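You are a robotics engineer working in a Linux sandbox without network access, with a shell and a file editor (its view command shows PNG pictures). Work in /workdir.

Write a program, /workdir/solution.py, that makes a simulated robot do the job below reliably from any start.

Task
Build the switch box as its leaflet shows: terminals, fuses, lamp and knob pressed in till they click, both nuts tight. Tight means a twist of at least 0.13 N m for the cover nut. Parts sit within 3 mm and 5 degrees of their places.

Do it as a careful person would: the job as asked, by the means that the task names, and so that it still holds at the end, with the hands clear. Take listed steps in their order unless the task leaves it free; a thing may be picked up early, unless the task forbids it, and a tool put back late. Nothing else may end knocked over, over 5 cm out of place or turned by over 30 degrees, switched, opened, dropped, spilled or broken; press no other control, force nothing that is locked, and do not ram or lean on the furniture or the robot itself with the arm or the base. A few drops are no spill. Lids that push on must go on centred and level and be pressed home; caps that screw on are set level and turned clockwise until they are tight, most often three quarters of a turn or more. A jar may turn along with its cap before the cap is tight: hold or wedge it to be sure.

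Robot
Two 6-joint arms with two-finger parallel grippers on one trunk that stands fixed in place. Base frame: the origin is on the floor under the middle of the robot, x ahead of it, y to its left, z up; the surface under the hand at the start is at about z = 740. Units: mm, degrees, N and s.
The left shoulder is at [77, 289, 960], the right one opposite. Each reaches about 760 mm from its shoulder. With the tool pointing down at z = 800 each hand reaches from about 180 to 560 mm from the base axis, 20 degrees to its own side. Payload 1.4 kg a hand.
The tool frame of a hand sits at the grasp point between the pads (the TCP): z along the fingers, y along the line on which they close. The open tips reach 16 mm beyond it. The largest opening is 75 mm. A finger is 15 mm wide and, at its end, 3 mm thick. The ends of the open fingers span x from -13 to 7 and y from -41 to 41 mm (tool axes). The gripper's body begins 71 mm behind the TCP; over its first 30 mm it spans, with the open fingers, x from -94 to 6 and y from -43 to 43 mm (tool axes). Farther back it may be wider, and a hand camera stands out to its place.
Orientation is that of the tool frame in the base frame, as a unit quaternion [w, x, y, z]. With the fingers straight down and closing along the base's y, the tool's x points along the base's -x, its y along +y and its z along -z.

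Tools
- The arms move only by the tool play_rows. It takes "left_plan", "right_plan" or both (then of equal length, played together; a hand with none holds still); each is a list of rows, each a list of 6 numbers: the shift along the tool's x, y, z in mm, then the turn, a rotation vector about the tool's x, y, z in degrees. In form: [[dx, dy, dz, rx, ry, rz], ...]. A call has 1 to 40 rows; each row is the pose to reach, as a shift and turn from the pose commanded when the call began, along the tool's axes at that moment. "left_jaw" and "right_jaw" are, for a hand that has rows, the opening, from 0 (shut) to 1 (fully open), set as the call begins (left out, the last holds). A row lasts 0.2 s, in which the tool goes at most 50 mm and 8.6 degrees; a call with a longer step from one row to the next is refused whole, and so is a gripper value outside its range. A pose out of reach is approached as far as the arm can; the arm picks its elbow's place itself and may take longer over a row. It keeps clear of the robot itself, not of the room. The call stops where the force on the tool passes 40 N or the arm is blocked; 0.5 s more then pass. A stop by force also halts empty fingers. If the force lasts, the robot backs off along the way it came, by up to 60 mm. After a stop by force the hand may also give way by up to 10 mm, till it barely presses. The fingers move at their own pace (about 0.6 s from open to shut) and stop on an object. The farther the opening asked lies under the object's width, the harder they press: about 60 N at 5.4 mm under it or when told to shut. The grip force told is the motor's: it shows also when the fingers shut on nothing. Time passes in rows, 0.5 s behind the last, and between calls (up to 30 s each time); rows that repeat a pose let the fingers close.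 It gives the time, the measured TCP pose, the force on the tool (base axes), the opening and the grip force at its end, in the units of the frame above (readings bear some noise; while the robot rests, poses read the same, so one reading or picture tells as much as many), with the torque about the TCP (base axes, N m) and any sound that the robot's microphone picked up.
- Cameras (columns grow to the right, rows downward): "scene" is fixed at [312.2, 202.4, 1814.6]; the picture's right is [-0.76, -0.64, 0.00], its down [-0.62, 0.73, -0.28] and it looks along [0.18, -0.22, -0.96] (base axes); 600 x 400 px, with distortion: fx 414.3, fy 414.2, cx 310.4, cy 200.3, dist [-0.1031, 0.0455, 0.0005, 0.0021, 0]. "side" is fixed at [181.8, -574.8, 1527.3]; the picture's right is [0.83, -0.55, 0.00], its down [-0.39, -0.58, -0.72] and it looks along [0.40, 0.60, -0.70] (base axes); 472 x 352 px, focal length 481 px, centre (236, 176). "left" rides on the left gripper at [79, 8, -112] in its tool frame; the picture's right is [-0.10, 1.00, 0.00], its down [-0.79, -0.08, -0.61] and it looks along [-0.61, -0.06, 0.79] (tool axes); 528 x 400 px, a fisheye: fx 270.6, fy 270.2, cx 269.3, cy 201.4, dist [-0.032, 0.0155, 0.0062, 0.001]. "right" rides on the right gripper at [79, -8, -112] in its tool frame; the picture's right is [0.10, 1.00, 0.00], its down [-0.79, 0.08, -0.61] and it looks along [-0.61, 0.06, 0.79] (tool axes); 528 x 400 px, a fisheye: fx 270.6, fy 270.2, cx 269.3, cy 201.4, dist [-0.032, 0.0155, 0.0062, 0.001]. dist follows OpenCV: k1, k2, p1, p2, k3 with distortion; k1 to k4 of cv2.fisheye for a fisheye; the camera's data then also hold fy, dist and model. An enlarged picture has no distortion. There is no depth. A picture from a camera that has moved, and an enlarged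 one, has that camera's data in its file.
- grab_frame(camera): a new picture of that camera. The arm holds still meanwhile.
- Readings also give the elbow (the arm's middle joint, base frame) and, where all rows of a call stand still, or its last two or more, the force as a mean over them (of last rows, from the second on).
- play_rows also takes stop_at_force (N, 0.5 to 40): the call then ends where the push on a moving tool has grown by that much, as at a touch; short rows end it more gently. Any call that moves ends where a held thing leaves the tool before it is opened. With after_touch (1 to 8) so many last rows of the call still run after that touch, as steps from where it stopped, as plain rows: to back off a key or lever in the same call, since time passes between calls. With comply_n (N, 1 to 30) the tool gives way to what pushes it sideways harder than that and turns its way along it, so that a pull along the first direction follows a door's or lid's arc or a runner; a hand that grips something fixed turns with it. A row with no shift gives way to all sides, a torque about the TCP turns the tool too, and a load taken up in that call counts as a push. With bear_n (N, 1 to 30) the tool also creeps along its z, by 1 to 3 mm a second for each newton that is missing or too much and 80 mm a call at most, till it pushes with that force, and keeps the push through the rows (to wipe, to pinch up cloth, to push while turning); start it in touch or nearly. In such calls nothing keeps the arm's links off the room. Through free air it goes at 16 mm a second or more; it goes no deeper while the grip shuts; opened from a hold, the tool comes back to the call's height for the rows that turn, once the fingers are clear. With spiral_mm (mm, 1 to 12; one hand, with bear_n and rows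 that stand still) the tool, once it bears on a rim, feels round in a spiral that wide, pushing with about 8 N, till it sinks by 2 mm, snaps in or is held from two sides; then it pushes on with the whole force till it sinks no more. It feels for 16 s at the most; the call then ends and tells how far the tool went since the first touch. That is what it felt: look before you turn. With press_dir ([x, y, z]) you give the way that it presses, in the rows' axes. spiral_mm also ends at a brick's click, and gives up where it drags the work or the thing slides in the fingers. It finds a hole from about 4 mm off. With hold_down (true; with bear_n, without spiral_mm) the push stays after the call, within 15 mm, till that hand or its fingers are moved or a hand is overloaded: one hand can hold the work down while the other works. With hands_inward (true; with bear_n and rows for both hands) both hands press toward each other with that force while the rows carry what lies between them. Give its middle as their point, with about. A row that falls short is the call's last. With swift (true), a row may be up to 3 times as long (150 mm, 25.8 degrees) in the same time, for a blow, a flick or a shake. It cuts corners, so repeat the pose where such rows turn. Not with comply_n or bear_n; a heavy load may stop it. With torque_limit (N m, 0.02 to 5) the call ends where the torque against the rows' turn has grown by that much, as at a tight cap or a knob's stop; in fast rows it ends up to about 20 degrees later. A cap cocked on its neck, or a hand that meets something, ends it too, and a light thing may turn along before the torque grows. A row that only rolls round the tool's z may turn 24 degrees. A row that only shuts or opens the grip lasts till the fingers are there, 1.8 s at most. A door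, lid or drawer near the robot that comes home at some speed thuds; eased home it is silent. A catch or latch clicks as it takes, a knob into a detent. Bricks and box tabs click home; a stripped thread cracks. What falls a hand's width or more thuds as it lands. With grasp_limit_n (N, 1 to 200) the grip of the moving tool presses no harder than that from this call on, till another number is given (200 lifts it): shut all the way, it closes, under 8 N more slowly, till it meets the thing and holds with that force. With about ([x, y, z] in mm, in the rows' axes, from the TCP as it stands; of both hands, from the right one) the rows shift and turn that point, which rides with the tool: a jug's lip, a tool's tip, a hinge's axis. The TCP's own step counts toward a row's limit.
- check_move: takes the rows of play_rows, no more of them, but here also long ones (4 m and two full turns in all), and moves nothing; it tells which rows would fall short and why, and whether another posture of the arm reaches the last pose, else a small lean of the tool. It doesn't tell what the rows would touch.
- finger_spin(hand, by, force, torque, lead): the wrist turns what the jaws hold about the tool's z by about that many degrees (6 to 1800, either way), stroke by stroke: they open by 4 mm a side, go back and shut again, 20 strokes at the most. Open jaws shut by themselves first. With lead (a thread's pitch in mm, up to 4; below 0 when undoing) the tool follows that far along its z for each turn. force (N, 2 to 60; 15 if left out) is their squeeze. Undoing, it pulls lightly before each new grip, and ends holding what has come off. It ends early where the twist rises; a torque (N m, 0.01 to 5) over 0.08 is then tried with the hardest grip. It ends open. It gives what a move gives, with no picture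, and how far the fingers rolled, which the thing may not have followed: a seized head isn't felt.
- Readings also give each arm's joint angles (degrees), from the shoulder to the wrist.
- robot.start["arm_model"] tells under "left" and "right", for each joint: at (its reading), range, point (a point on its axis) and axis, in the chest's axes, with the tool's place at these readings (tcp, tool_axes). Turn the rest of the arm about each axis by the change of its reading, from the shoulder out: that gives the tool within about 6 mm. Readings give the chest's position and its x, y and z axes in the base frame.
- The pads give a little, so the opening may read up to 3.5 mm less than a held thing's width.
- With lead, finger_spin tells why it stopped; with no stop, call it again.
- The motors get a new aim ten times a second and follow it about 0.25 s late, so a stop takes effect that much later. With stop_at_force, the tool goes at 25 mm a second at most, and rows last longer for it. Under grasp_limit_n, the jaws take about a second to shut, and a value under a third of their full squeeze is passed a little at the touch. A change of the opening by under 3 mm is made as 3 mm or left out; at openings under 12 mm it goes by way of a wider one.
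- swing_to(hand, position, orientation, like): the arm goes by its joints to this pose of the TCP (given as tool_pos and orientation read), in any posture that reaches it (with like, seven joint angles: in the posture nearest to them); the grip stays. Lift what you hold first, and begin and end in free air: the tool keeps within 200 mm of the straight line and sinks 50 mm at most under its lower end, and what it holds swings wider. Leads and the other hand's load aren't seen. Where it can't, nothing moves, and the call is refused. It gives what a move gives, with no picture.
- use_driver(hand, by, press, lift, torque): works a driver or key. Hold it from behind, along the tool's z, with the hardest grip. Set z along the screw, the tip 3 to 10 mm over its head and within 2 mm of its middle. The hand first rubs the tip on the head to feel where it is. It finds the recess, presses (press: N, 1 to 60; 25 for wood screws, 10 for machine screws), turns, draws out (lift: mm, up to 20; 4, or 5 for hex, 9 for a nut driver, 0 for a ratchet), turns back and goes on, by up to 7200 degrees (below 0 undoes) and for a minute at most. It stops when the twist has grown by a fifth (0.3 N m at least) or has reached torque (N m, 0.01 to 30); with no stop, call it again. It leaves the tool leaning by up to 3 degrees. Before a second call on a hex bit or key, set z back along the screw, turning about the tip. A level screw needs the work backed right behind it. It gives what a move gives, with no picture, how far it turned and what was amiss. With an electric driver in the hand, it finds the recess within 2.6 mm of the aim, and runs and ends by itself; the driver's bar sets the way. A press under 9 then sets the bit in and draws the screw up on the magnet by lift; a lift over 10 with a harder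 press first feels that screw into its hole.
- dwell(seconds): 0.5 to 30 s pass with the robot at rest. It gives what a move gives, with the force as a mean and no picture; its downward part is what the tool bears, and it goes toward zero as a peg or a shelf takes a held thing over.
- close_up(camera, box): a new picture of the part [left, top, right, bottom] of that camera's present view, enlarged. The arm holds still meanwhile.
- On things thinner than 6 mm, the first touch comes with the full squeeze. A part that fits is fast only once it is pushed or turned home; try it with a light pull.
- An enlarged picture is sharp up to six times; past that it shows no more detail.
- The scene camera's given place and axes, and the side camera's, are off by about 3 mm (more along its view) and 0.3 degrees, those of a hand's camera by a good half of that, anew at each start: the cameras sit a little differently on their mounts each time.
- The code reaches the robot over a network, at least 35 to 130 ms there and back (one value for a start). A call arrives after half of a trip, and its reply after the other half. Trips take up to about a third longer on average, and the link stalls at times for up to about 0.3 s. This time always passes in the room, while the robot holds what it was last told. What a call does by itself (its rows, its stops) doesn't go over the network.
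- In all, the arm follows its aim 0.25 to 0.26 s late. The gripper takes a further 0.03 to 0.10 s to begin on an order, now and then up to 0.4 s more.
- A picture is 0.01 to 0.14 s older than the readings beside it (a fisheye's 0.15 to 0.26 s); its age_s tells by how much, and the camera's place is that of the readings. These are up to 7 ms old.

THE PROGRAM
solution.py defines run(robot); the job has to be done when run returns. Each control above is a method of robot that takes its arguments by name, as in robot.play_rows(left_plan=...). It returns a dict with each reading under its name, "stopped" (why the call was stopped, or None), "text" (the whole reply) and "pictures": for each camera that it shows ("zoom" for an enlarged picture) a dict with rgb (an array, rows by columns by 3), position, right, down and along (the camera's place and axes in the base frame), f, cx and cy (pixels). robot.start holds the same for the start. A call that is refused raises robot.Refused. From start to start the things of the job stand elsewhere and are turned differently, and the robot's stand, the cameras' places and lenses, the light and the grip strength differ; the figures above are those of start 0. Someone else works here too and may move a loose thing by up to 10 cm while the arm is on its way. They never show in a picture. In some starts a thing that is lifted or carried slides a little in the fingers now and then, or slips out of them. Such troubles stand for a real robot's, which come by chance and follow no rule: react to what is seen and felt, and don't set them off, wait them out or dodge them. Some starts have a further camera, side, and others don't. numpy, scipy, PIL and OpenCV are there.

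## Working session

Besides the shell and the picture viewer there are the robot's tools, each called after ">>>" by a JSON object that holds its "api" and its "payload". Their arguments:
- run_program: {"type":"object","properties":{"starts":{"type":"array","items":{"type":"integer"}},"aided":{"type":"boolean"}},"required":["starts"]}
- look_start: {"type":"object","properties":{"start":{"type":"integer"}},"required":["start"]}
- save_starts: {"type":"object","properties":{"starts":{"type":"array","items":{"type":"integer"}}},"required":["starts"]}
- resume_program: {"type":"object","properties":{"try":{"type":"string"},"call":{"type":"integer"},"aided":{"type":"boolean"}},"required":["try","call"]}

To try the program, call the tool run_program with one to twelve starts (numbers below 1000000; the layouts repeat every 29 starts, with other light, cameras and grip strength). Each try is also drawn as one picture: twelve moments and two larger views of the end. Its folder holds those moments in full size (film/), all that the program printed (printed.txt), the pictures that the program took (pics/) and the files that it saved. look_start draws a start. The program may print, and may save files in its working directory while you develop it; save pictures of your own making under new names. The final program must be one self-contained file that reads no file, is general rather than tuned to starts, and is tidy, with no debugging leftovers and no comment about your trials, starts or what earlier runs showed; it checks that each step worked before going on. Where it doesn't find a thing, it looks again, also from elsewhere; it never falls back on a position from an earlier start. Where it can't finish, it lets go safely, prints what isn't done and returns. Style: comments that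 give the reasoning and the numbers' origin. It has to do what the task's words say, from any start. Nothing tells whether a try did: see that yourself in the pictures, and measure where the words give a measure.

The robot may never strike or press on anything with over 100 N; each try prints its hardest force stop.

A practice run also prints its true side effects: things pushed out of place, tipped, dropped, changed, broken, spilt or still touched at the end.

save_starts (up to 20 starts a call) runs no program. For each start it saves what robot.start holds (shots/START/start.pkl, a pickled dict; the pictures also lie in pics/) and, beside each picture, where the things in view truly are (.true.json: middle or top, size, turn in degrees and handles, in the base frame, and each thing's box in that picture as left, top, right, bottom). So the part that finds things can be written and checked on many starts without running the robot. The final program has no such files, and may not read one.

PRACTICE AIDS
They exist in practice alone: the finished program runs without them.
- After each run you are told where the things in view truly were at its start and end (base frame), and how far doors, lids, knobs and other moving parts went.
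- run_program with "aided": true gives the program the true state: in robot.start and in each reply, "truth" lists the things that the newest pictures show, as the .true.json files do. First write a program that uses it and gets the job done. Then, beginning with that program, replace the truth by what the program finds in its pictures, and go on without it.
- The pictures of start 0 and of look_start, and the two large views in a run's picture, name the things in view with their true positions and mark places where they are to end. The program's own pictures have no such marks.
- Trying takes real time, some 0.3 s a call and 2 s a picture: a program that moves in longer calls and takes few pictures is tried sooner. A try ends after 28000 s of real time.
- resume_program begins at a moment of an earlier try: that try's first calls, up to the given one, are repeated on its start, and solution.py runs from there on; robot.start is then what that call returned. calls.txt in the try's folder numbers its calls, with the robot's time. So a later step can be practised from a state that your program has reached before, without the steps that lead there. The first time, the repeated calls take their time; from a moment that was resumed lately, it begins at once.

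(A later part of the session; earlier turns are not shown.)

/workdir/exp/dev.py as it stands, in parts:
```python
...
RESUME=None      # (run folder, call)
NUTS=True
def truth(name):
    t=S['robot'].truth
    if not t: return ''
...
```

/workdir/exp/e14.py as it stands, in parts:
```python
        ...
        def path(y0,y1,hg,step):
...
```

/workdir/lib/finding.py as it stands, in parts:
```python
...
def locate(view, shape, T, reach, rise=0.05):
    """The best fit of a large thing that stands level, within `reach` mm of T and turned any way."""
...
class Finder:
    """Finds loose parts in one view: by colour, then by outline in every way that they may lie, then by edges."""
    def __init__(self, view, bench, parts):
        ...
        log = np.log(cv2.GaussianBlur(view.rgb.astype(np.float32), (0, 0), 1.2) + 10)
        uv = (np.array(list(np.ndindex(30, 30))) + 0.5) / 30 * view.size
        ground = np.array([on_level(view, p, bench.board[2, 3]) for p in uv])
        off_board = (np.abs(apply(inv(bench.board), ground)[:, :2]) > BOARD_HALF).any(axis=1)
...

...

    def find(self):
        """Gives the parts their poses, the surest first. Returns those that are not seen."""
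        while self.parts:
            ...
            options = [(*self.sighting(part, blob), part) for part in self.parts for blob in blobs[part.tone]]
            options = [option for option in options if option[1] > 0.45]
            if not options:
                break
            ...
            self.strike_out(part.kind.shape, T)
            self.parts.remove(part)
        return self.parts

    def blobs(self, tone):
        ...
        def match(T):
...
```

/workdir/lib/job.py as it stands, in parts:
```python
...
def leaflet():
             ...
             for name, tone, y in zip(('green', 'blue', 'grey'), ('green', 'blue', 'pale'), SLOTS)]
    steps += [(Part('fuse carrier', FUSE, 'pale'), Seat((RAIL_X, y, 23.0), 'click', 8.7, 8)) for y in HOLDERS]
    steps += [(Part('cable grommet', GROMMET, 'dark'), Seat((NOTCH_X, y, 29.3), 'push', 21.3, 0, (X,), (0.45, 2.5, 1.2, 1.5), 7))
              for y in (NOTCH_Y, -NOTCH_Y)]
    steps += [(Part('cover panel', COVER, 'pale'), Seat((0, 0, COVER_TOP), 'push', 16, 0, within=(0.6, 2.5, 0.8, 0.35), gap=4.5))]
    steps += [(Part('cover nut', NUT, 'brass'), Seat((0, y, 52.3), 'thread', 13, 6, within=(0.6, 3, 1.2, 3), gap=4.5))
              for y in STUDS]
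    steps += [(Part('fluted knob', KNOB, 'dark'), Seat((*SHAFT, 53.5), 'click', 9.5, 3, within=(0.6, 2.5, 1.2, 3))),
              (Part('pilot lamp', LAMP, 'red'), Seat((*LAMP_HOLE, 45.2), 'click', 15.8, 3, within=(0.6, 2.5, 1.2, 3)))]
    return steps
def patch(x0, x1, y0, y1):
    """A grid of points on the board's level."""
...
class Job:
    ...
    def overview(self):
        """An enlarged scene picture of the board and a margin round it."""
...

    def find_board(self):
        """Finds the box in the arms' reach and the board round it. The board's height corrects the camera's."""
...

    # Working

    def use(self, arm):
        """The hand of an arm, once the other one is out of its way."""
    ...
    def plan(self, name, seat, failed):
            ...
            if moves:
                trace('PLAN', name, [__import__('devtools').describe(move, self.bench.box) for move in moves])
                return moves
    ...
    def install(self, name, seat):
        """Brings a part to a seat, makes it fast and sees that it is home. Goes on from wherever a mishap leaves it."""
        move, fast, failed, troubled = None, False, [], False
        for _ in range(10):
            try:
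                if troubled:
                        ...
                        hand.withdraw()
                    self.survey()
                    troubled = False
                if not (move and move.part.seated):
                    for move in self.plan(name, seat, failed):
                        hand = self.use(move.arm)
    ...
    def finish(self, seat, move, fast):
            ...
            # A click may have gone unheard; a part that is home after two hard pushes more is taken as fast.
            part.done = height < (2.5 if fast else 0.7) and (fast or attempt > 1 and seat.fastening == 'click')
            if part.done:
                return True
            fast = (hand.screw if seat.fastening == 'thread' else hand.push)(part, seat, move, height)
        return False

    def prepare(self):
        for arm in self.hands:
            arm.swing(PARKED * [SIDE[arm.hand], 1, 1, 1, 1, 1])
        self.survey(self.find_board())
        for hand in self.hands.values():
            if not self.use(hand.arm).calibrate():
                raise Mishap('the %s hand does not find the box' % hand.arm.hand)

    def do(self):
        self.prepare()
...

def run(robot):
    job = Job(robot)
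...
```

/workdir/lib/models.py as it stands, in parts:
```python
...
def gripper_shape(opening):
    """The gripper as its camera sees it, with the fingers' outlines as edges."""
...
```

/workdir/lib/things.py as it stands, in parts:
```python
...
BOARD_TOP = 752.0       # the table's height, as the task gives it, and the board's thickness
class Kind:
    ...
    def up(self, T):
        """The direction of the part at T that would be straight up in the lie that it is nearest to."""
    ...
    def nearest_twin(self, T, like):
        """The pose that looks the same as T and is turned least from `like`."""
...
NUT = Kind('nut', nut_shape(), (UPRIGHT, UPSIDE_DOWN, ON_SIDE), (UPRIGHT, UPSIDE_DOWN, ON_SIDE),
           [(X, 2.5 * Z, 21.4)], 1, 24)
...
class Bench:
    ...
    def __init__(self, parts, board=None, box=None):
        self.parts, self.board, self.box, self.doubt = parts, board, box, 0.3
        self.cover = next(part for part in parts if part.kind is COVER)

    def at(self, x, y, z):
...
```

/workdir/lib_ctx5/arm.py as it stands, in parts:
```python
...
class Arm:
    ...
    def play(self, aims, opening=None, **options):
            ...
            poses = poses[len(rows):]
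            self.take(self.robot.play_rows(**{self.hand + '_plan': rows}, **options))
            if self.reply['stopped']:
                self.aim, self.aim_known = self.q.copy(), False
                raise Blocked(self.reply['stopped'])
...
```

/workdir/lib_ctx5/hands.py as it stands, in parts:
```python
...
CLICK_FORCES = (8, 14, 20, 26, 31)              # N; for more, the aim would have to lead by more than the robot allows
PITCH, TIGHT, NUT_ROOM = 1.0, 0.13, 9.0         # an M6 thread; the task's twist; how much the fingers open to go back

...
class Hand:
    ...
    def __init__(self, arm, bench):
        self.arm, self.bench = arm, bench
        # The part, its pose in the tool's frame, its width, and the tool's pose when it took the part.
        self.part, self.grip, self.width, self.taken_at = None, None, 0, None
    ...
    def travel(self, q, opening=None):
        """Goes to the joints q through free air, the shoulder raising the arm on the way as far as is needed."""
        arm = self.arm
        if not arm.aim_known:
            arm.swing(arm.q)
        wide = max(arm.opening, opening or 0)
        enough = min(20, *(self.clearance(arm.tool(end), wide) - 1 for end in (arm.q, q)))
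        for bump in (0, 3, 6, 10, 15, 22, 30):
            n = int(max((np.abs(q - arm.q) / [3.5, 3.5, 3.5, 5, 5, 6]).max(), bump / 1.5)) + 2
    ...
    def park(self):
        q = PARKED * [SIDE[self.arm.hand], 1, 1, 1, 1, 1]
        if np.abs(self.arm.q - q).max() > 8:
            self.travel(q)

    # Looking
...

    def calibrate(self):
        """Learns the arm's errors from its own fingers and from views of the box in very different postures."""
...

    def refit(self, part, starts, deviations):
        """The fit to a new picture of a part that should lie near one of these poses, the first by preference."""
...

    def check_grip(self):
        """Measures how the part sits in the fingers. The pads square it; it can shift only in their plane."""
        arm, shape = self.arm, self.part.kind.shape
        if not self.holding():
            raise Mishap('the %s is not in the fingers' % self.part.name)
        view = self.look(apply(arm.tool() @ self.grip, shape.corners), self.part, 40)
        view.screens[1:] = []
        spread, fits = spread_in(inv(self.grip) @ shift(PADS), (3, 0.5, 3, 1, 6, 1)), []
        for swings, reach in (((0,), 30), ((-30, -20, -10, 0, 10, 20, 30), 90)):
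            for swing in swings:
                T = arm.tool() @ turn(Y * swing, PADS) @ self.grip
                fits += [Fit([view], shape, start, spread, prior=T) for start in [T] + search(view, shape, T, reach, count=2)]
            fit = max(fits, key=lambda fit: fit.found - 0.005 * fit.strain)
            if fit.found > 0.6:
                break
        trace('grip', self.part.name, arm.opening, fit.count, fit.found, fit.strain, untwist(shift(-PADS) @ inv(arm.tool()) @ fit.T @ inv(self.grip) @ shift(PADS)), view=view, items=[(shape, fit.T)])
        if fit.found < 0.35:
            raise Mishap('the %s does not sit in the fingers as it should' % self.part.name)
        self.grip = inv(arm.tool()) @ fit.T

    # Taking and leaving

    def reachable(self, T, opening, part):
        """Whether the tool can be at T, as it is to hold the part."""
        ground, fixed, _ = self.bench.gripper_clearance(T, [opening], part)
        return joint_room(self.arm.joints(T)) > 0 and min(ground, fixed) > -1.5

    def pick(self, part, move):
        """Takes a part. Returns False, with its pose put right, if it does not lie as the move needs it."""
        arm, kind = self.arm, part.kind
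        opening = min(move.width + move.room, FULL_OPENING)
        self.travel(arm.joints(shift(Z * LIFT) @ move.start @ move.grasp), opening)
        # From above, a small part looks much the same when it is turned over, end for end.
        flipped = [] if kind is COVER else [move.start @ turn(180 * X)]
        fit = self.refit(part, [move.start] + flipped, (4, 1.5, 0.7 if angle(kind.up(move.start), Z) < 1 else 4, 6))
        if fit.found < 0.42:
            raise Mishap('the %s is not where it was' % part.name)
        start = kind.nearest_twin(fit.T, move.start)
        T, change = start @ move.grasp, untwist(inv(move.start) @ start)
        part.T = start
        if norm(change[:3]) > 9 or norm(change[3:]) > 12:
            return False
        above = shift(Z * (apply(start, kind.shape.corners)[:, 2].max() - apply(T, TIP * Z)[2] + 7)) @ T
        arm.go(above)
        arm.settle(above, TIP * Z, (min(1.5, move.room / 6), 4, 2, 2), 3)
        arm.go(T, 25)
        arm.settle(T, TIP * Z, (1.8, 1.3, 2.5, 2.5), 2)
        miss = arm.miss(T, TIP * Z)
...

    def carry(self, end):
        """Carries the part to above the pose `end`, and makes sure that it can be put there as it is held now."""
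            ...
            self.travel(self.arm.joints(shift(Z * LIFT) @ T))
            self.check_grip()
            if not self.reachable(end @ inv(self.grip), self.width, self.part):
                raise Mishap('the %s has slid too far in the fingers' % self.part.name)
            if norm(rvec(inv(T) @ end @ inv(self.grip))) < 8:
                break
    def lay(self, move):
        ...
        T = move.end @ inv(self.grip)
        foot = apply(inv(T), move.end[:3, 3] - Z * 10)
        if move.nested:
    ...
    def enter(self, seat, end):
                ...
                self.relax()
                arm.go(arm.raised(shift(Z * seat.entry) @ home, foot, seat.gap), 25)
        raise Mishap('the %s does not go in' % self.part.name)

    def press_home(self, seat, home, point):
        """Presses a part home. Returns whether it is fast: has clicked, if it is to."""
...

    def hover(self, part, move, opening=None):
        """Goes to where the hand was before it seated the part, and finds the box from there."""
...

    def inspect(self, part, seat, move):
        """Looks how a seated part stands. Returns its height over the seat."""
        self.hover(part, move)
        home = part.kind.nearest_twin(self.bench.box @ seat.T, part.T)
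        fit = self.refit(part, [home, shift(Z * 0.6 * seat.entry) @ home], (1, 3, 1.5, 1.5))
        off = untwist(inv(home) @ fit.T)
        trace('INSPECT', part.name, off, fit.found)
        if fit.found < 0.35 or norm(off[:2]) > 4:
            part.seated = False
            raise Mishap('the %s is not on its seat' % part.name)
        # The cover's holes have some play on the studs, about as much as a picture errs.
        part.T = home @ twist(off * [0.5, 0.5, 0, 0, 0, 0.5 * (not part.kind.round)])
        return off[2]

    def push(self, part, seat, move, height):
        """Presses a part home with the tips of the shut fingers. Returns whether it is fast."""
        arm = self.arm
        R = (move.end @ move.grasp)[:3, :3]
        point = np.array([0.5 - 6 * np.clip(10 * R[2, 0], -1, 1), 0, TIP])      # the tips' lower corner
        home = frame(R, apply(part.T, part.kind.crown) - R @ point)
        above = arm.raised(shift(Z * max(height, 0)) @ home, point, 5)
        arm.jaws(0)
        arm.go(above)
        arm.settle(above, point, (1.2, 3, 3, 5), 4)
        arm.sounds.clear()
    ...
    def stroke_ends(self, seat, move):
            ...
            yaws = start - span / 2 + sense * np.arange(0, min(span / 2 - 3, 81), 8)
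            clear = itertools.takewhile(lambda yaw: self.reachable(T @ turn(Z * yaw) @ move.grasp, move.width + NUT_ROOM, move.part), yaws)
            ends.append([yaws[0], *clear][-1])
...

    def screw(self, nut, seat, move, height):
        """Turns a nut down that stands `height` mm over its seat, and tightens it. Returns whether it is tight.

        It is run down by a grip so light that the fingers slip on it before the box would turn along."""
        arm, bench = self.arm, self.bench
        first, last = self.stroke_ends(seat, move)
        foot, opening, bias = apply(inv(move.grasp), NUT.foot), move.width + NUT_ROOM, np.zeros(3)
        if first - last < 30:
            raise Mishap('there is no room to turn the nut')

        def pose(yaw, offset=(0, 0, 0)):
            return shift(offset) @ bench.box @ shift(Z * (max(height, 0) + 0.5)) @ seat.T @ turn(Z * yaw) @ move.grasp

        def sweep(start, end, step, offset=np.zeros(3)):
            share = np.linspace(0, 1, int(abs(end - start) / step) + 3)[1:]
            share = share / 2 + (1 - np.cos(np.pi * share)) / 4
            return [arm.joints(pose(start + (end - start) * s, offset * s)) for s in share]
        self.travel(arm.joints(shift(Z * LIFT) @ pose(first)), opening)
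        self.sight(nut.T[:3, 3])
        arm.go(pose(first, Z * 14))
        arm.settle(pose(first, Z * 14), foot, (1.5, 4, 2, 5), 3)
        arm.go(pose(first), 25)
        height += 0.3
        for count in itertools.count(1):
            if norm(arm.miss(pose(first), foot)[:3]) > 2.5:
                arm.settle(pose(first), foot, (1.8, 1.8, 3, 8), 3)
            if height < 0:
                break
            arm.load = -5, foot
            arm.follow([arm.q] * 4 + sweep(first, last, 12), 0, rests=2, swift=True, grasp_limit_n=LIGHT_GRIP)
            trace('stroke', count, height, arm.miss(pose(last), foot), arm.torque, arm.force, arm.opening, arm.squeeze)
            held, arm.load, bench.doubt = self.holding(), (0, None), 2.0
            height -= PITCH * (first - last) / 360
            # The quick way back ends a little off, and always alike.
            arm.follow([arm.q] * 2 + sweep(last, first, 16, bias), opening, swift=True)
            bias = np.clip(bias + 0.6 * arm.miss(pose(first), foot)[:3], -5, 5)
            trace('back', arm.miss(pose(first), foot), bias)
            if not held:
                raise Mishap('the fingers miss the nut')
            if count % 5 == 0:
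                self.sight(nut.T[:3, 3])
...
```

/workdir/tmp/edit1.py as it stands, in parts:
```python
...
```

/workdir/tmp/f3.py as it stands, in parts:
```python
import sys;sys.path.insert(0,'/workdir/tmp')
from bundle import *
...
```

```bash
cd /workdir; python3 - <<'E'
import sys;sys.path.insert(0,'/workdir/tmp')
from edit1 import *
H='lib/hands.py'
cut(H,'    def calibrate(self):','    def refit(','''    def viewpoints(self, spot, distances):
        """The joints at which the camera sees a spot past the open fingers, from one of these distances."""
        arm, poses = self.arm, []
        for yaw, lean, far in itertools.product(range(-120, 121, 20), range(-10, 51, 10), distances):
            T = pointing((0, 0, 0), yaw, lean)
            T = shift(spot - apply(T @ arm.mount, unit((0, -0.3, 1)) * far)) @ T
            if joint_room(ik(arm.hand, T)) > 4 and T[2, 3] > BOARD_TOP + 115 and T[0, 3] < spot[0] + 40:
                poses.append(T)
        return np.reshape([arm.joints(T) for T in poses], (-1, 6))

    def calibrate(self):
        """Learns the arm's errors from its own fingers and from views of the box in very different postures."""
        arm, joints = self.arm, self.viewpoints(apply(self.bench.box, 30 * Z), (230, 280))
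        apart, found = 1000 - np.abs(joints[:, 3:] - [40, 0, 0]).sum(axis=1), 0
        for _ in range(9):
            q = joints[apart.argmax()]
            apart = np.minimum(apart, norm((joints - q) * [2, 2, 1, 1, 1.5, 0.5]))
            self.travel(q, FULL_OPENING)
            if not found:
                view = arm.look(apply(arm.tool(), [(0, y, z) for y in (-55, 55) for z in (-15, 20)]))
                view.screens = []
                arm.learn(view, gripper_shape(arm.opening), np.eye(4), on_hand=True)
            view = self.look(apply(self.bench.box, BOX.corners), margin=0 if found else 150)
            found += arm.learn(view, BOX, self.bench.box) is not None
            if found == 5:
                return True
        return found > 1

    def look_over(self, spot, radius):
        """A picture of all that is round a spot, from as straight above as the arm can get, or None."""
        joints = self.viewpoints(spot, (300, 340))
        if len(joints):
            self.travel(min(joints, key=lambda q: angle(self.arm.camera(q)[:3, 3] - spot, Z) + 0.1 * abs(q[5])), FULL_OPENING)
            return self.look(spot + np.array([rot(Z * a) @ X * radius for a in range(0, 360, 45)]))

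''')
cut(H,'    def check_grip(self):','    def pick(','''    def check_grip(self):
        """Measures how the part sits in the fingers. The pads square it; it can shift only in their plane."""
        arm, shape = self.arm, self.part.kind.shape
        if not self.holding():
            raise Mishap('the %s is not in the fingers' % self.part.name)
        view = self.look(apply(arm.tool() @ self.grip, shape.corners), self.part, 40)
        view.screens.append((BOX, self.bench.box, 0.5))
        spread = spread_in(inv(self.grip) @ shift(PADS), (3, 0.5, 3, 1, 6, 1))

        def best(swings, reach):
            priors = [arm.tool() @ turn(Y * swing, PADS) @ self.grip for swing in swings]
            fits = [Fit([view], shape, start, spread, prior=T) for T in priors for start in [T] + search(view, shape, T, reach, count=2)]
            return max(fits, key=lambda fit: fit.found - 0.005 * fit.strain)
        fit = best((0,), 30)
        if fit.found < 0.55:
            # Among many poses a wrong one may fit passably, so a big slide has to fit much better.
            slid = best(range(-30, 31, 10), 90)
            fit = slid if slid.found > max(0.55, fit.found + 0.12) else fit
        trace('grip', self.part.name, arm.opening, fit.count, fit.found, fit.strain, untwist(shift(-PADS) @ inv(arm.tool()) @ fit.T @ inv(self.grip) @ shift(PADS)), view=view, items=[(shape, fit.T)])
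        if fit.found < 0.35:
            raise Mishap('the %s does not sit in the fingers as it should' % self.part.name)
        self.grip = inv(arm.tool()) @ fit.T

    # Taking and leaving

    def reachable(self, T, opening, part, leeway=1.5):
        """Whether the tool can be at T to hold the part. Its clearance has a margin, which `leeway` takes back."""
        ground, fixed, _ = self.bench.gripper_clearance(T, [opening], part)
        return joint_room(self.arm.joints(T)) > 0 and min(ground, fixed) > -leeway

''')
sub(H,'''        flipped = [] if kind is COVER else [move.start @ turn(180 * X)]
        fit = self.refit(part, [move.start] + flipped, (4, 1.5, 0.7 if angle(kind.up(move.start), Z) < 1 else 4, 6))
        if fit.found < 0.42:
            raise Mishap('the %s is not where it was' % part.name)
        start = kind.nearest_twin(fit.T, move.start)
        T, change = start @ move.grasp, untwist(inv(move.start) @ start)
        part.T = start
        if norm(change[:3]) > 9 or norm(change[3:]) > 12:
            return False
        above = shift(Z * (apply(start, kind.shape.corners)[:, 2].max() - apply(T, TIP * Z)[2] + 7)) @ T
''','''        flipped = [] if kind is COVER else [move.lies @ turn(180 * X)]
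        fit = self.refit(part, [move.lies] + flipped, (4, 1.5, 0.7 if angle(kind.up(move.lies), Z) < 1 else 4, 6))
        if fit.found < 0.42:
            self.bench.ghosts.append((kind, move.lies[:3, 3]))
            raise Mishap('the %s is not where it was' % part.name)
        part.T = kind.nearest_twin(fit.T, move.lies)
        change = untwist(inv(move.lies) @ part.T)
        if norm(change[:3]) > 9 or norm(change[3:]) > 12:
            return False
        T = part.T @ inv(move.lies) @ move.start @ move.grasp
        above = shift(Z * (apply(part.T, kind.shape.corners)[:, 2].max() - apply(T, TIP * Z)[2] + 7)) @ T
''',"arm.settle(T, TIP * Z, (1.8, 1.3, 2.5, 2.5), 2)","arm.settle(T, TIP * Z, (2, 2, 2.5, 2.5), 2)")
cut(H,'    def carry(self, end):','        foot = apply(inv(T), move.end','''    def placing(self, end, tilts):
        """The tool's pose for putting the part, as it is held now, at `end`, with the first tilt that leaves room."""
        corners = self.part.kind.shape.corners
        for tilt in tilts:
            T = end @ inv(self.grip) @ turn(Y * tilt, self.grip[:3, 3])
            T = shift(Z * (apply(end, corners)[:, 2].min() - apply(T @ self.grip, corners)[:, 2].min())) @ T
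            if self.reachable(T, self.width, self.part, 1 if tilt != tilts[-1] else 3.5):
                return T
        raise Mishap('the %s has slid too far in the fingers' % self.part.name)

    def carry(self, end, tilts=(0,)):
        """Carries the part to above the pose `end` and checks how it is held. Returns the tool's pose at `end`."""
        T = self.placing(end, tilts)
        for _ in range(2):
            self.travel(self.arm.joints(shift(Z * LIFT) @ T))
            self.check_grip()
            before, T = T, self.placing(end, tilts)
            if norm(rvec(inv(before) @ T)) < 8:
                break
        return T

    def lay(self, move):
        """Lays the part down to take it anew. On the board it may land a little tilted, and then falls flat."""
        arm, part = self.arm, self.part
        T = self.carry(move.end, (0,) if move.nested else (0, 4, -4, 8, -8, 12, -12, 0.1))
''')
sub(H,'''        self.check_grip()
        above, foot = poised()
        if arm.settle(above, foot, seat.within, 7) > 2.5:
''','''        self.check_grip()
        above, foot = poised()
        if norm(arm.miss(above, foot)[3:]) > 8 or arm.settle(above, foot, seat.within, 7) > 2.5:
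''','''        arm = self.arm
        self.carry(self.bench.box @ end)
        asides = [m * mm * axis for mm in (0.6, 1.2) for axis in seat.tight for m in (0, -1, 1)]
        for aside in asides[:9]:
            arm.sounds.clear()
''','''        arm, landing = self.arm, None
        asides = [m * mm * axis for mm in (0.6, 1.2) for axis in seat.tight for m in (0, -1, 1)]
        for aside in asides[:9]:
            if not landing:
                self.carry(self.bench.box @ end)
            arm.sounds.clear()
''','''                arm.go(arm.raised(shift(Z * seat.entry) @ home, foot, seat.gap), 25)
        raise''','''                arm.go(arm.raised(shift(Z * seat.entry) @ home, foot, seat.gap), 25)
            else:
                self.rise()
        raise''',
'''        fit = self.refit(part, [home, shift(Z * 0.6 * seat.entry) @ home], (1, 3, 1.5, 1.5))
        off = untwist(inv(home) @ fit.T)
''','''        # One picture can't tell a height from a shift toward the camera; but the seat leaves little room to shift.
        fit = self.refit(part, [shift(Z * share * seat.entry) @ home for share in (0, 0.5)], (0.3, 3, 0.7, 1.5))
        off = untwist(inv(home) @ fit.T)
''')
cut(H,'    def screw(self',None,'''    def screw(self, nut, seat, move, height):
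        """Turns a nut down that stands `height` mm over its seat, and tightens it. Returns whether it is tight.

        It is run down by a grip so light that the fingers slip on it before the box would turn along."""
        arm, bench = self.arm, self.bench
        first, last = self.stroke_ends(seat, move)
        foot, opening, bias = apply(inv(move.grasp), NUT.foot), move.width + NUT_ROOM, np.zeros(3)
        if first - last < 30:
            raise Mishap('there is no room to turn the nut')

        def pose(yaw, offset=(0, 0, 0)):
            return shift(offset) @ bench.box @ shift(Z * (max(height, 0) + 0.5)) @ seat.T @ turn(Z * yaw) @ move.grasp

        def sweep(start, end, step, offset=np.zeros(3)):
            share = np.linspace(0, 1, int(abs(end - start) / step) + 3)[1:]
            share = share / 2 + (1 - np.cos(np.pi * share)) / 4
            return [arm.joints(pose(start + (end - start) * s, offset * s)) for s in share]
        height = min(height - 0.5, seat.loose)
        self.travel(arm.joints(shift(Z * LIFT) @ pose(first)), opening)
        self.sight(nut.T[:3, 3])
        arm.go(pose(first, Z * 14))
        arm.settle(pose(first, Z * 14), foot, (1.5, 4, 2, 5), 3)
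        arm.go(pose(first), 25)
        for count in itertools.count(1):
            if norm(arm.miss(pose(first), foot)[:3]) > 3:
                arm.settle(pose(first), foot, (2, 2, 3, 8), 3)
            bench.doubt = 2.0
            if height > 0:
                arm.load = -5, foot
                arm.follow([arm.q] * 4 + sweep(first, last, 12), 0, rests=2, swift=True, grasp_limit_n=LIGHT_GRIP)
                trace('stroke', count, height, arm.miss(pose(last), foot), arm.torque, arm.force, arm.opening, arm.squeeze)
                # Fingers that slip round the nut also slide down it.
                height = min(height, 0 if height < 2 and arm.miss(pose(last), foot)[2] > 6 else np.inf)
            elif self.tighten(nut, move, first - last):
                return True
            held, arm.load = self.holding(), (0, None)
            height -= PITCH * (first - last) / 360
            # The quick way back ends a little off, and always alike.
            arm.follow([arm.q] * 2 + sweep(last, first, 16, bias), opening, swift=True)
            bias = np.clip(bias + 0.4 * arm.miss(pose(first), foot)[:3], -5, 5)
            trace('back', arm.miss(pose(first), foot), bias)
            if not held:
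                raise Mishap('the fingers miss the nut')
            if height < -1:
                self.rise()
                return False
            if count % 5 == 0 or height <= 0:
                self.sight(nut.T[:3, 3])

    def tighten(self, nut, move, span):
        """One slow stroke with the hardest grip, pressing so that the box stays. Lets go if the nut gets tight."""
        arm, foot = self.arm, apply(inv(move.grasp), NUT.foot)
        arm.jaws(0, grasp_limit_n=HARDEST_GRIP)
        self.part, self.grip, start = nut, inv(move.grasp), arm.tool()
        arm.load = -12, foot
        arm.follow([arm.q], rests=1)
        try:
            arm.follow([arm.joints(turn(-Z * degrees, apply(start, foot)) @ start) for degrees in np.arange(4, span, 4)],
                       torque_limit=TIGHTENING)
        except Blocked as stop:
            trace('tighten stop', stop, arm.torque, arm.force, arm.squeeze, arm.miss(start, foot), arm.sounds)
            if 'torque' not in str(stop) or not self.holding():
                raise
            self.release()
            return True
        trace('tighten free', arm.torque, arm.force, arm.squeeze, arm.miss(start, foot), arm.sounds)
        self.part = None
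        return False
''')
sub(H,"PITCH, TIGHT, NUT_ROOM = 1.0, 0.13, 9.0         # an M6 thread; the task's twist; how much the fingers open to go back",
"PITCH, NUT_ROOM = 1.0, 9.0                      # an M6 thread; how much the fingers open to go back\nTIGHTENING = 0.2                                # N m: half as much again as the task asks")
sub('lib/things.py',"        self.parts, self.board, self.box, self.doubt = parts, board, box, 0.3\n","        self.parts, self.board, self.box, self.doubt = parts, board, box, 0.3\n        self.ghosts = []        # kinds and places of parts that were not there when a hand came for them\n")
F='lib/finding.py'
sub(F,"        uv = (np.array(list(np.ndindex(30, 30))) + 0.5) / 30 * view.size\n","        uv = view.grid(30)\n",
"""            options = [option for option in options if option[1] > 0.45]
""","""            options = [(worth, score, T, part) for worth, score, T, part in options if score > 0.45
                       and not any(kind is part.kind and norm(T[:3, 3] - spot) < 8 for kind, spot in ghosts)]
""",'''    def find(self):
        """Gives the parts their poses, the surest first. Returns those that are not seen."""''','''    def find(self, ghosts=()):
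        """Gives the parts their poses, the surest first, but none where it has proved a ghost."""''',
"""            self.parts.remove(part)
        return self.parts
""","""            self.parts.remove(part)
""")
J='lib/job.py'
sub(J,"Seat((RAIL_X, y, 23.0), 'click', 8.7, 8)","Seat((RAIL_X, y, 22.4), 'click', 9.3, 8.6)","'push', 16, 0, within","'push', 16, 0, within",
"Seat((0, y, 52.3), 'thread', 13, 6,","Seat((0, y, 51.9), 'thread', 13.4, 6.1,","Seat((*SHAFT, 53.5), 'click', 9.5, 3,","Seat((*SHAFT, 53.7), 'click', 9.3, 3,","Seat((*LAMP_HOLE, 45.2),","Seat((*LAMP_HOLE, 44.8),")
cut(J,'    def find_board(self):','    # Working','''    def glances(self):
        """Views of the room in the arms' reach: from the scene camera, then from the hands."""
        for _ in range(2):
            yield scene_view(self.robot, patch(330, 720, -300, 330), 2.5, 1.0)
        for arm in self.hands:
            arm.swing(ik(arm.hand, pointing((400, 60 * SIDE[arm.hand], BOARD_TOP + 250), lean=10)))
            view = arm.look(patch(400, 640, -230, 270))
            arm.swing(self.hands[arm].parked)
            yield view

    def find_board(self):
        """Finds the box and the board round it. The board's height corrects the scene camera's."""
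        bench = self.bench
        for glance in self.glances():
            fit = locate(glance, BOX, shift((520, 20, BOARD_TOP)), 160)
            if fit.found > 0.45:
                bench.board = bench.box = fit.T
                view = self.overview()
                board = locate(view, GROUND, fit.T, 20, 8).T
                self.correction = shift(Z * (BOARD_TOP - board[2, 3]))
                bench.board, bench.box, view.T = self.correction @ board, self.correction @ board, self.correction @ view.T
                return view
        raise Mishap('the box is not to be seen')

    def missing(self):
        return [part for part in self.bench.parts if part.T is None]

    def find_missing(self, view, spot, ghosts=()):
        """Looks for the missing parts in a view; for the cover, round a spot, on its rest or on the board."""
        bench = self.bench
        if bench.cover.T is None:
            fit = max((locate(view, COVER.shape, frame(bench.board[:3, :3], (*spot[:2], BOARD_TOP + z + COVER_TOP - RIM)), 120)
                       for z in (NEST_TOP, 0)), key=lambda fit: fit.found)
            bench.cover.T = fit.T if fit.found > 0.45 else None
        Finder(view, bench, [part for part in self.missing() if part is not bench.cover]).find(ghosts)
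        trace('SURVEY missing', [p.name for p in self.missing()], view=view, items=[(p.kind.shape, p.T) for p in bench.parts if p.T is not None] + [(BOX, bench.box)])

    def survey(self, view=None):
        """Finds the box and all loose parts anew with the scene camera. Both arms have to be parked."""
        bench, view = self.bench, view or self.overview()
        shape, T = bench.landmark()
        fit = locate(view, shape, T, 120)
        trace('survey box', fit.found, untwist(inv(T) @ fit.T))
        if fit.found < 0.45:
            raise Mishap('the box is not to be seen')
        bench.move_box(T, fit.T)
        for part in bench.parts:
            part.T = part.T if part.seated else None
        self.find_missing(view, apply(bench.board, (*COVER_REST, 0)), bench.ghosts)

    def seek(self):
        """Looks for what is still missing with the hands' cameras: where it seemed to be, then all over the board."""
        bench = self.bench
        grid = [(x, y, 0) for y in (-290, -100, 100, 290) for x in (-110, 70)]
        for spot in [spot for _, spot in bench.ghosts[::-1][:2]] + list(apply(bench.board, grid)):
            if self.missing():
                view = self.use(list(self.hands)[int(spot[1] < 0)]).look_over(spot, 125)
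                if view:
                    self.find_missing(view, spot)

''')
sub(J,"""                    self.survey()
                    troubled = False
""","""                    self.survey()
                    self.seek()
                    troubled = False
""","""        move, fast, failed, troubled = None, False, [], False
""","""        move, fast, failed, troubled = None, False, [], False
        self.bench.ghosts.clear()
""","""        for arm in self.hands:
            arm.swing(PARKED * [SIDE[arm.hand], 1, 1, 1, 1, 1])
""","""        for arm, hand in self.hands.items():
            arm.swing(hand.parked)
""","""                raise Mishap('the %s hand does not find the box' % hand.arm.hand)
""","""                raise Mishap('the %s hand does not find the box' % hand.arm.hand)
        self.seek()
""","""            part.done = height < (2.5 if fast else 0.7) and (fast or attempt > 1 and seat.fastening == 'click')
            if part.done:
                return True
            fast = (hand.screw if seat.fastening == 'thread' else hand.push)(part, seat, move, height)
""","""            part.done = height < (2 if fast else 0.7) and (fast or attempt > 1 and seat.fastening == 'click')
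            if part.done:
                return True
            if seat.fastening == 'thread':
                fast = hand.screw(part, seat, move, height)
            else:
                fast |= hand.push(part, seat, move, height)
""")
sub(H,"""        self.arm, self.bench = arm, bench
""","""        self.arm, self.bench, self.parked = arm, bench, PARKED * [SIDE[arm.hand], 1, 1, 1, 1, 1]
""","""        q = PARKED * [SIDE[self.arm.hand], 1, 1, 1, 1, 1]
        if np.abs(self.arm.q - q).max() > 8:
            self.travel(q)
""","""        if np.abs(self.arm.q - self.parked).max() > 8:
            self.travel(self.parked)
""")
sub('lib/arm.py',"""            self.take(self.robot.play_rows(**{self.hand + '_plan': rows}, **options))
""","""            self.take(self.robot.play_rows(**{self.hand + '_plan': rows}, **options))
            trace('    play', self.hand[0], len(rows), self.q, self.aim - self.q, self.force, self.opening, self.reply['stopped'] or '')
""")
E
grep -n "ghosts\|\.find(" lib/*.py tmp/f3.py tmp/f4.py
```

```text
lib/finding.py:97:    def find(self, ghosts=()):
lib/finding.py:103:                       and not any(kind is part.kind and norm(T[:3, 3] - spot) < 8 for kind, spot in ghosts)]
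lib/hands.py:183:            self.bench.ghosts.append((kind, move.lies[:3, 3]))
lib/job.py:72:    def find_missing(self, view, spot, ghosts=()):
lib/job.py:79:        Finder(view, bench, [part for part in self.missing() if part is not bench.cover]).find(ghosts)
lib/job.py:93:        self.find_missing(view, apply(bench.board, (*COVER_REST, 0)), bench.ghosts)
lib/job.py:99:        for spot in [spot for _, spot in bench.ghosts[::-1][:2]] + list(apply(bench.board, grid)):
lib/job.py:128:        self.bench.ghosts.clear()
lib/things.py:87:        self.ghosts = []        # kinds and places of parts that were not there when a hand came for them
tmp/f3.py:19:    miss=Finder(f,b,[p for p in parts if p.T is None]).find()
tmp/f4.py:12:    Finder(f,b,[p for p in parts if p.T is None]).find()
```

```bash
cd /workdir; python3 - <<'E'
import sys;sys.path.insert(0,'/workdir/tmp')
from edit1 import *
H='lib/hands.py'
sub(H,"""        for tilt in tilts:
            T = end""","""        for leeway, tilt in itertools.product((1, 3.5), tilts):
            T = end""","self.part, 1 if tilt != tilts[-1] else 3.5):","self.part, leeway):","(0, 4, -4, 8, -8, 12, -12, 0.1)","(0, 4, -4, 8, -8, 12, -12)",
"def reachable(self, T, opening, part, leeway=1.5):","def reachable(self, T, opening, part, leeway):",
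"move.width + NUT_ROOM, move.part), yaws)","move.width + NUT_ROOM, move.part, 1.5), yaws)",
"if 'torque' not in str(stop) or not self.holding():","if not self.holding():")
cut(H,'    def hover(self','    def push(','''    def inspect(self, part, seat, move):
        """Looks how a seated part stands, from where the hand seated it or else from above. Returns its height."""
        q = self.arm.joints(shift(Z * LIFT) @ frame(move.end[:3, :3], part.T[:3, 3]) @ move.grasp)
        for q in (q, self.overhead(part.T[:3, 3], (200, 240))):
            if np.abs(q - self.arm.q).max() > 12:
                self.travel(q)
            part.seated = part.kind is not COVER        # the cover is not to be checked against itself
            try:
                self.sight(part.T[:3, 3])
            finally:
                part.seated = True
            home = part.kind.nearest_twin(self.bench.box @ seat.T, part.T)
            # One picture can't tell a height from a shift toward the camera; but the seat leaves little room to shift.
            fit = self.refit(part, [shift(Z * share * seat.entry) @ home for share in (0, 0.5)], (0.3, 3, 0.7, 1.5))
            off = untwist(inv(home) @ fit.T)
            trace('INSPECT', part.name, off, fit.found)
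            if fit.found > 0.35 and norm(off[:2]) < 3:
                # The cover's holes have some play on the studs, about as much as a picture errs.
                part.T = home @ twist(off * [0.5, 0.5, 0, 0, 0, 0.5 * (not part.kind.round)])
                return off[2]
        part.seated = False
        raise Mishap('the %s is not on its seat' % part.name)

''')
cut(H,'    def look_over(self','    def refit(','''    def overhead(self, spot, distances):
        """The joints from which the camera sees a spot from as straight above as the arm can get."""
        return min(self.viewpoints(spot, distances), default=self.arm.q,
                   key=lambda q: angle(self.arm.camera(q)[:3, 3] - spot, Z) + 0.1 * abs(q[5]))

    def look_over(self, spot, radius):
        """A picture of all that is round a spot."""
        self.travel(self.overhead(spot, (300, 340)), FULL_OPENING)
        return self.look(spot + np.array([rot(Z * a) @ X * radius for a in range(0, 360, 45)]))

''')
sub('lib/job.py',"""                view = self.use(list(self.hands)[int(spot[1] < 0)]).look_over(spot, 125)
                if view:
                    self.find_missing(view, spot)
""","""                self.find_missing(self.use(list(self.hands)[int(spot[1] < 0)]).look_over(spot, 125), spot)
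""")
sub('exp/dev.py','NUTS=True\n','''NUTS=True
HIDE=False
''','def run(robot):','''if HIDE:
    seek=job.Job.seek
    def hidden(self):
        job.Job.seek=seek;old=[p.T for p in self.bench.parts]
        for p in self.bench.parts:
            if p is not self.bench.cover: p.T=None
        seek(self)
        for p,T in zip(self.bench.parts,old): trace('HAND-FOUND',p.name,None if p.T is None else p.T[:3,3],T[:3,3]);p.T=T
    job.Job.seek=hidden
def run(robot):''')
sub('tmp/f3.py',"miss=Finder(f,b,[p for p in parts if p.T is None]).find()","Finder(f,b,[p for p in parts if p.T is None]).find();miss=[p for p in parts if p.T is None]")
E
cat > tmp/v1.py <<'E'
import sys;sys.path.insert(0,'/workdir/tmp')
from p3 import *
for i in (0,9,16):
    j=bench(i);b=j.bench;print(i,b.box[:3,3])
    for y in (-290,-100,100,290):
        for x in (-110,70):
            spot=apply(b.board,(x,y,0));h=list(j.hands.values())[int(spot[1]<0)];t=time.time();q=h.overhead(spot,(300,340))
            print(x,y,h.arm.hand,q.round(),angle(h.arm.camera(q)[:3,3]-spot,Z).round(),h.arm.tool(q)[:3,3].round(),round(time.time()-t,2))
    for h in j.hands.values():
        spot=apply(b.box,(16,0,20));q=h.overhead(spot,(200,240));print(q.round(),angle(h.arm.camera(q)[:3,3]-spot,Z).round(),h.arm.tool(q)[:3,3].round())
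for h in SIDE: print(ik(h,pointing((400,60*SIDE[h],BOARD_TOP+250),lean=10)))
E
cd tmp; python3 v1.py
```

```text
0 [515.02  71.17 752.01]
-110 -290 right [14. 40. 67. 83. -1.  6.] 11.0 [ 407. -220.  921.] 0.1
70 -290 right [ 9. 52. 45. 74. -2. -9.] 31.0 [ 529. -220.  912.] 0.04
-110 -100 right [ 29.  46.  56.  82.   9. -69.] 11.0 [405. -31. 921.] 0.08
70 -100 right [29. 48. 55. 57. -3. -8.] 41.0 [507. -59. 900.] 0.03
-110 100 left [-26.  39.  67.  82.   6. -33.] 11.0 [407. 172. 923.] 0.1
70 100 left [-13.  55.  38.  77.  -1.  -7.] 31.0 [531. 194. 913.] 0.04
-110 290 left [12. 38. 70. 82. -1.  8.] 11.0 [404. 364. 923.] 0.1
70 290 left [ 8. 50. 48. 72. -1. -7.] 31.0 [526. 364. 913.] 0.05
[-27.  40.  74.  46.   2.   6.] 41.0 [489.  87. 875.]
[ 30.  14.  86.  80.   0. -29.] 48.0 [ 305. -132.  994.]
9 [521.4  -33.5  752.02]
-110 -290 right [-3. 38. 69. 83. -1.  3.] 11.0 [ 410. -325.  921.] 0.1
70 -290 right [-3. 51. 47. 73.  1.  3.] 31.0 [ 532. -326.  911.] 0.05
-110 -100 right [ 19.  43.  62.  83.   6. -38.] 11.0 [ 410. -135.  921.] 0.09
70 -100 right [17. 37. 73. 49.  1.  3.] 41.0 [ 512. -165.  898.] 0.04
-110 100 left [-24.  43.  61.  80.  -9.  64.] 11.0 [411.  69. 922.] 0.08
70 100 left [-24.  44.  62.  54.   1.   4.] 41.0 [513.  98. 900.] 0.03
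-110 290 left [-5. 39. 67. 83. -1.  5.] 11.0 [413. 259. 922.] 0.1
70 290 left [-5. 52. 44. 74.  1.  5.] 31.0 [534. 259. 912.] 0.05
[-34.  58.  41.  60.  -2.  -5.] 41.0 [503.  -5. 875.]
[ 30.  46.  64.  50.  -3. -10.] 41.0 [494. -50. 873.]
16 [519.84 121.58 752.02]
-110 -290 right [26. 41. 65. 83. -6. 33.] 11.0 [ 414. -170.  922.] 0.09
70 -290 right [12. 35. 76. 48.  3.  7.] 41.0 [ 512. -201.  899.] 0.04
-110 -100 left [-30.  49.  51.  84.  -9.  69.] 11.0 [410.  24. 922.] 0.08
70 -100 left [-29.  50.  51.  59.   3.   8.] 41.0 [512.  52. 900.] 0.03
-110 100 left [-10.  40.  66.  84.  -2.  10.] 11.0 [411. 223. 922.] 0.1
70 100 left [-9. 53. 42. 75.  2.  9.] 31.0 [533. 224. 913.] 0.04
-110 290 left [ 12.  39.  67.  82.   5. -31.] 11.0 [411. 412. 922.] 0.1
70 290 left [11. 49. 41. 80.  2.  9.] 31.0 [515. 388. 947.] 0.04
[-11.  60.  39.  81. -10.  91.] 11.0 [538. 135. 883.]
[ 16.  13.  91.  75.   1. -16.] 54.0 [ 336. -206.  974.]
[-34.1   36.27  50.49  84.94   5.59  33.7 ]
[ 34.1   36.27  50.49  84.94  -5.59 -33.7 ]
```

```bash
cd /workdir; cat > build.py <<'E'
"""Joins lib/*.py into one file. `build.py` writes the final solution.py; `build.py FILE` writes it there."""
import re,sys
HEAD=open('/workdir/lib/head.txt').read()
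out=[]
for m in 'geometry shapes models vision arm things finding hands job'.split():
    L=open(f'/workdir/lib/{m}.py').read().split('\n')
    L=[l for l in L if not re.match(r'\s*(trace\(|checkpoint\(|from tracing|from \w+ import \*|move\.costs)',l)]
    out.append('\n'.join(L).strip('\n'))
s=HEAD+'\n\n\n'.join(out)+'\n'
s=re.sub(r'( +)move = (Move\(.*\))\n +return move\n',r'\1return \2\n',s)
compile(s,'solution','exec')
assert 'trace' not in s and 'devtools' not in s
open(sys.argv[1] if len(sys.argv)>1 else '/workdir/solution.py','w').write(s);print(len(s.split('\n')),'lines')
E
cat > lib/head.txt <<'E'
"""Builds the switch box as its leaflet shows, with two soft arms and their cameras.

The parts are found by their colours and edges in the scene camera's picture. The readings of the arms are
some millimetres and degrees off, so each hand learns where it truly is from pictures of the box. A planner
picks the hand and grasp for each part, and lays the part down to take it anew where one grasp won't do.
Each part is lined up by sight, pressed or screwed home, and looked at before the next one is fetched.
"""
E
python3 build.py tmp/final.py; sed -i 's/^HIDE=False/HIDE=True/' exp/dev.py; cp exp/dev.py solution.py
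```

```text
2197 lines
```

>>> {"api": "run_program", "payload": {"starts": [38], "aided": true}}

```text
start 38: the program ran to its end; ended at 1597 s after 868 calls; force stops 5, the hardest at 40 N; side effects: none; picture: runs/027_start38/film.png
truly, at the start (base frame, mm): cable grommet middle [415.0, 149.0, 765.0], turned -90.0 degrees; cable grommet middle [406.0, -5.0, 765.0], turned -62.0 degrees; cover panel middle [606.0, 195.0, 776.0], turned -90.0 degrees; grey terminal middle [615.0, -375.0, 747.0], turned 91.0 degrees; blue terminal middle [370.0, -255.0, 759.0], turned -180.0 degrees; green terminal middle [434.0, -237.0, 759.0], turned -60.0 degrees; fuse carrier middle [330.0, -172.0, 749.0], turned 23.0 degrees; cover nut middle [474.0, 294.0, 759.0], turned -53.0 degrees; fuse carrier middle [551.0, -233.0, 761.0], turned -80.0 degrees; cover nut middle [371.0, -180.0, 759.0], turned 99.0 degrees; pilot lamp middle [556.0, -325.0, 768.0], turned 90.0 degrees; fluted knob middle [617.0, -223.0, 760.0], turned 87.0 degrees; switch box middle [521.0, -30.0, 781.0], turned -90.0 degrees; assembly board middle [521.0, -30.0, 752.0], turned -90.0 degrees
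truly, at the end (base frame, mm): cable grommet middle [491.0, -120.0, 781.0], turned -90.0 degrees; cable grommet middle [491.0, 60.0, 781.0], turned -90.0 degrees; cover panel middle [520.0, -31.0, 806.0], turned -90.0 degrees; grey terminal middle [537.0, 20.0, 771.0], turned -88.0 degrees; blue terminal middle [537.0, 3.0, 771.0], turned 89.0 degrees; green terminal middle [537.0, -14.0, 771.0], turned -90.0 degrees; fuse carrier middle [536.0, -76.0, 775.0], turned -90.0 degrees; cover nut middle [521.0, 46.0, 803.0], turned 12.0 degrees; fuse carrier middle [536.0, -46.0, 774.0], turned -90.0 degrees; cover nut middle [521.0, -106.0, 809.0], turned 36.0 degrees; pilot lamp middle [556.0, -325.0, 768.0], turned 90.0 degrees; fluted knob middle [617.0, -223.0, 760.0], turned 87.0 degrees; folded work shirt middle [490.0, 496.0, 769.0], turned -89.0 degrees; ear defenders middle [100.0, -900.0, 1001.0], turned 170.0 degrees; folded work shirt middle [507.0, 501.0, 749.0], turned -91.0 degrees; safety goggles middle [-100.0, -800.0, 997.0], turned -170.0 degrees
grey terminal: the fingers meet something at the grey terminal
grey terminal: the fingers meet something at the grey terminal
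grey terminal: the fingers meet something at the grey terminal
grey terminal: the fingers meet something at the grey terminal
grey terminal: the fingers meet something at the grey terminal
grey terminal: the fingers meet something at the grey terminal
grey terminal: the grey terminal does not sit in the fingers as it should
grey terminal: stopped in row 1 (right hand): the held thing left the tool; the commanded pose is now the measured one
grey terminal: stopped in row 4 (left hand): the arm was blocked (hand on something outside); the commanded pose is now the measured one
fuse carrier: the fuse carrier is not where it was
cover nut: stopped in row 8 (right hand): the force on the tool passed its limit at 40 N (the readings are from after the stop); the commanded pose is now the measured one
cover nut: stopped in row 8 (right hand): the force on the tool passed its limit at 40 N (the readings are from after the stop); the commanded pose is now the measured one
cover nut: the right hand does not find the box
cover nut: the right hand does not find the box
cover nut: the right hand does not find the box
cover nut: stopped in row 2 (right hand): the force on the tool passed its limit at 40 N (the readings are from after the stop); the commanded pose is now the measured one
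cover nut: the right hand does not find the box
cover nut: stopped in row 1 (right hand): the force on the tool passed its limit at 40 N (the readings are from after the stop); the commanded pose is now the measured one
cover nut: stopped in row 9 (right hand): the force on the tool passed its limit at 40 N (the readings are from after the stop); the commanded pose is now the measured one
cover nut: the right hand does not find the box
Not done: cover nut, fluted knob, pilot lamp
```

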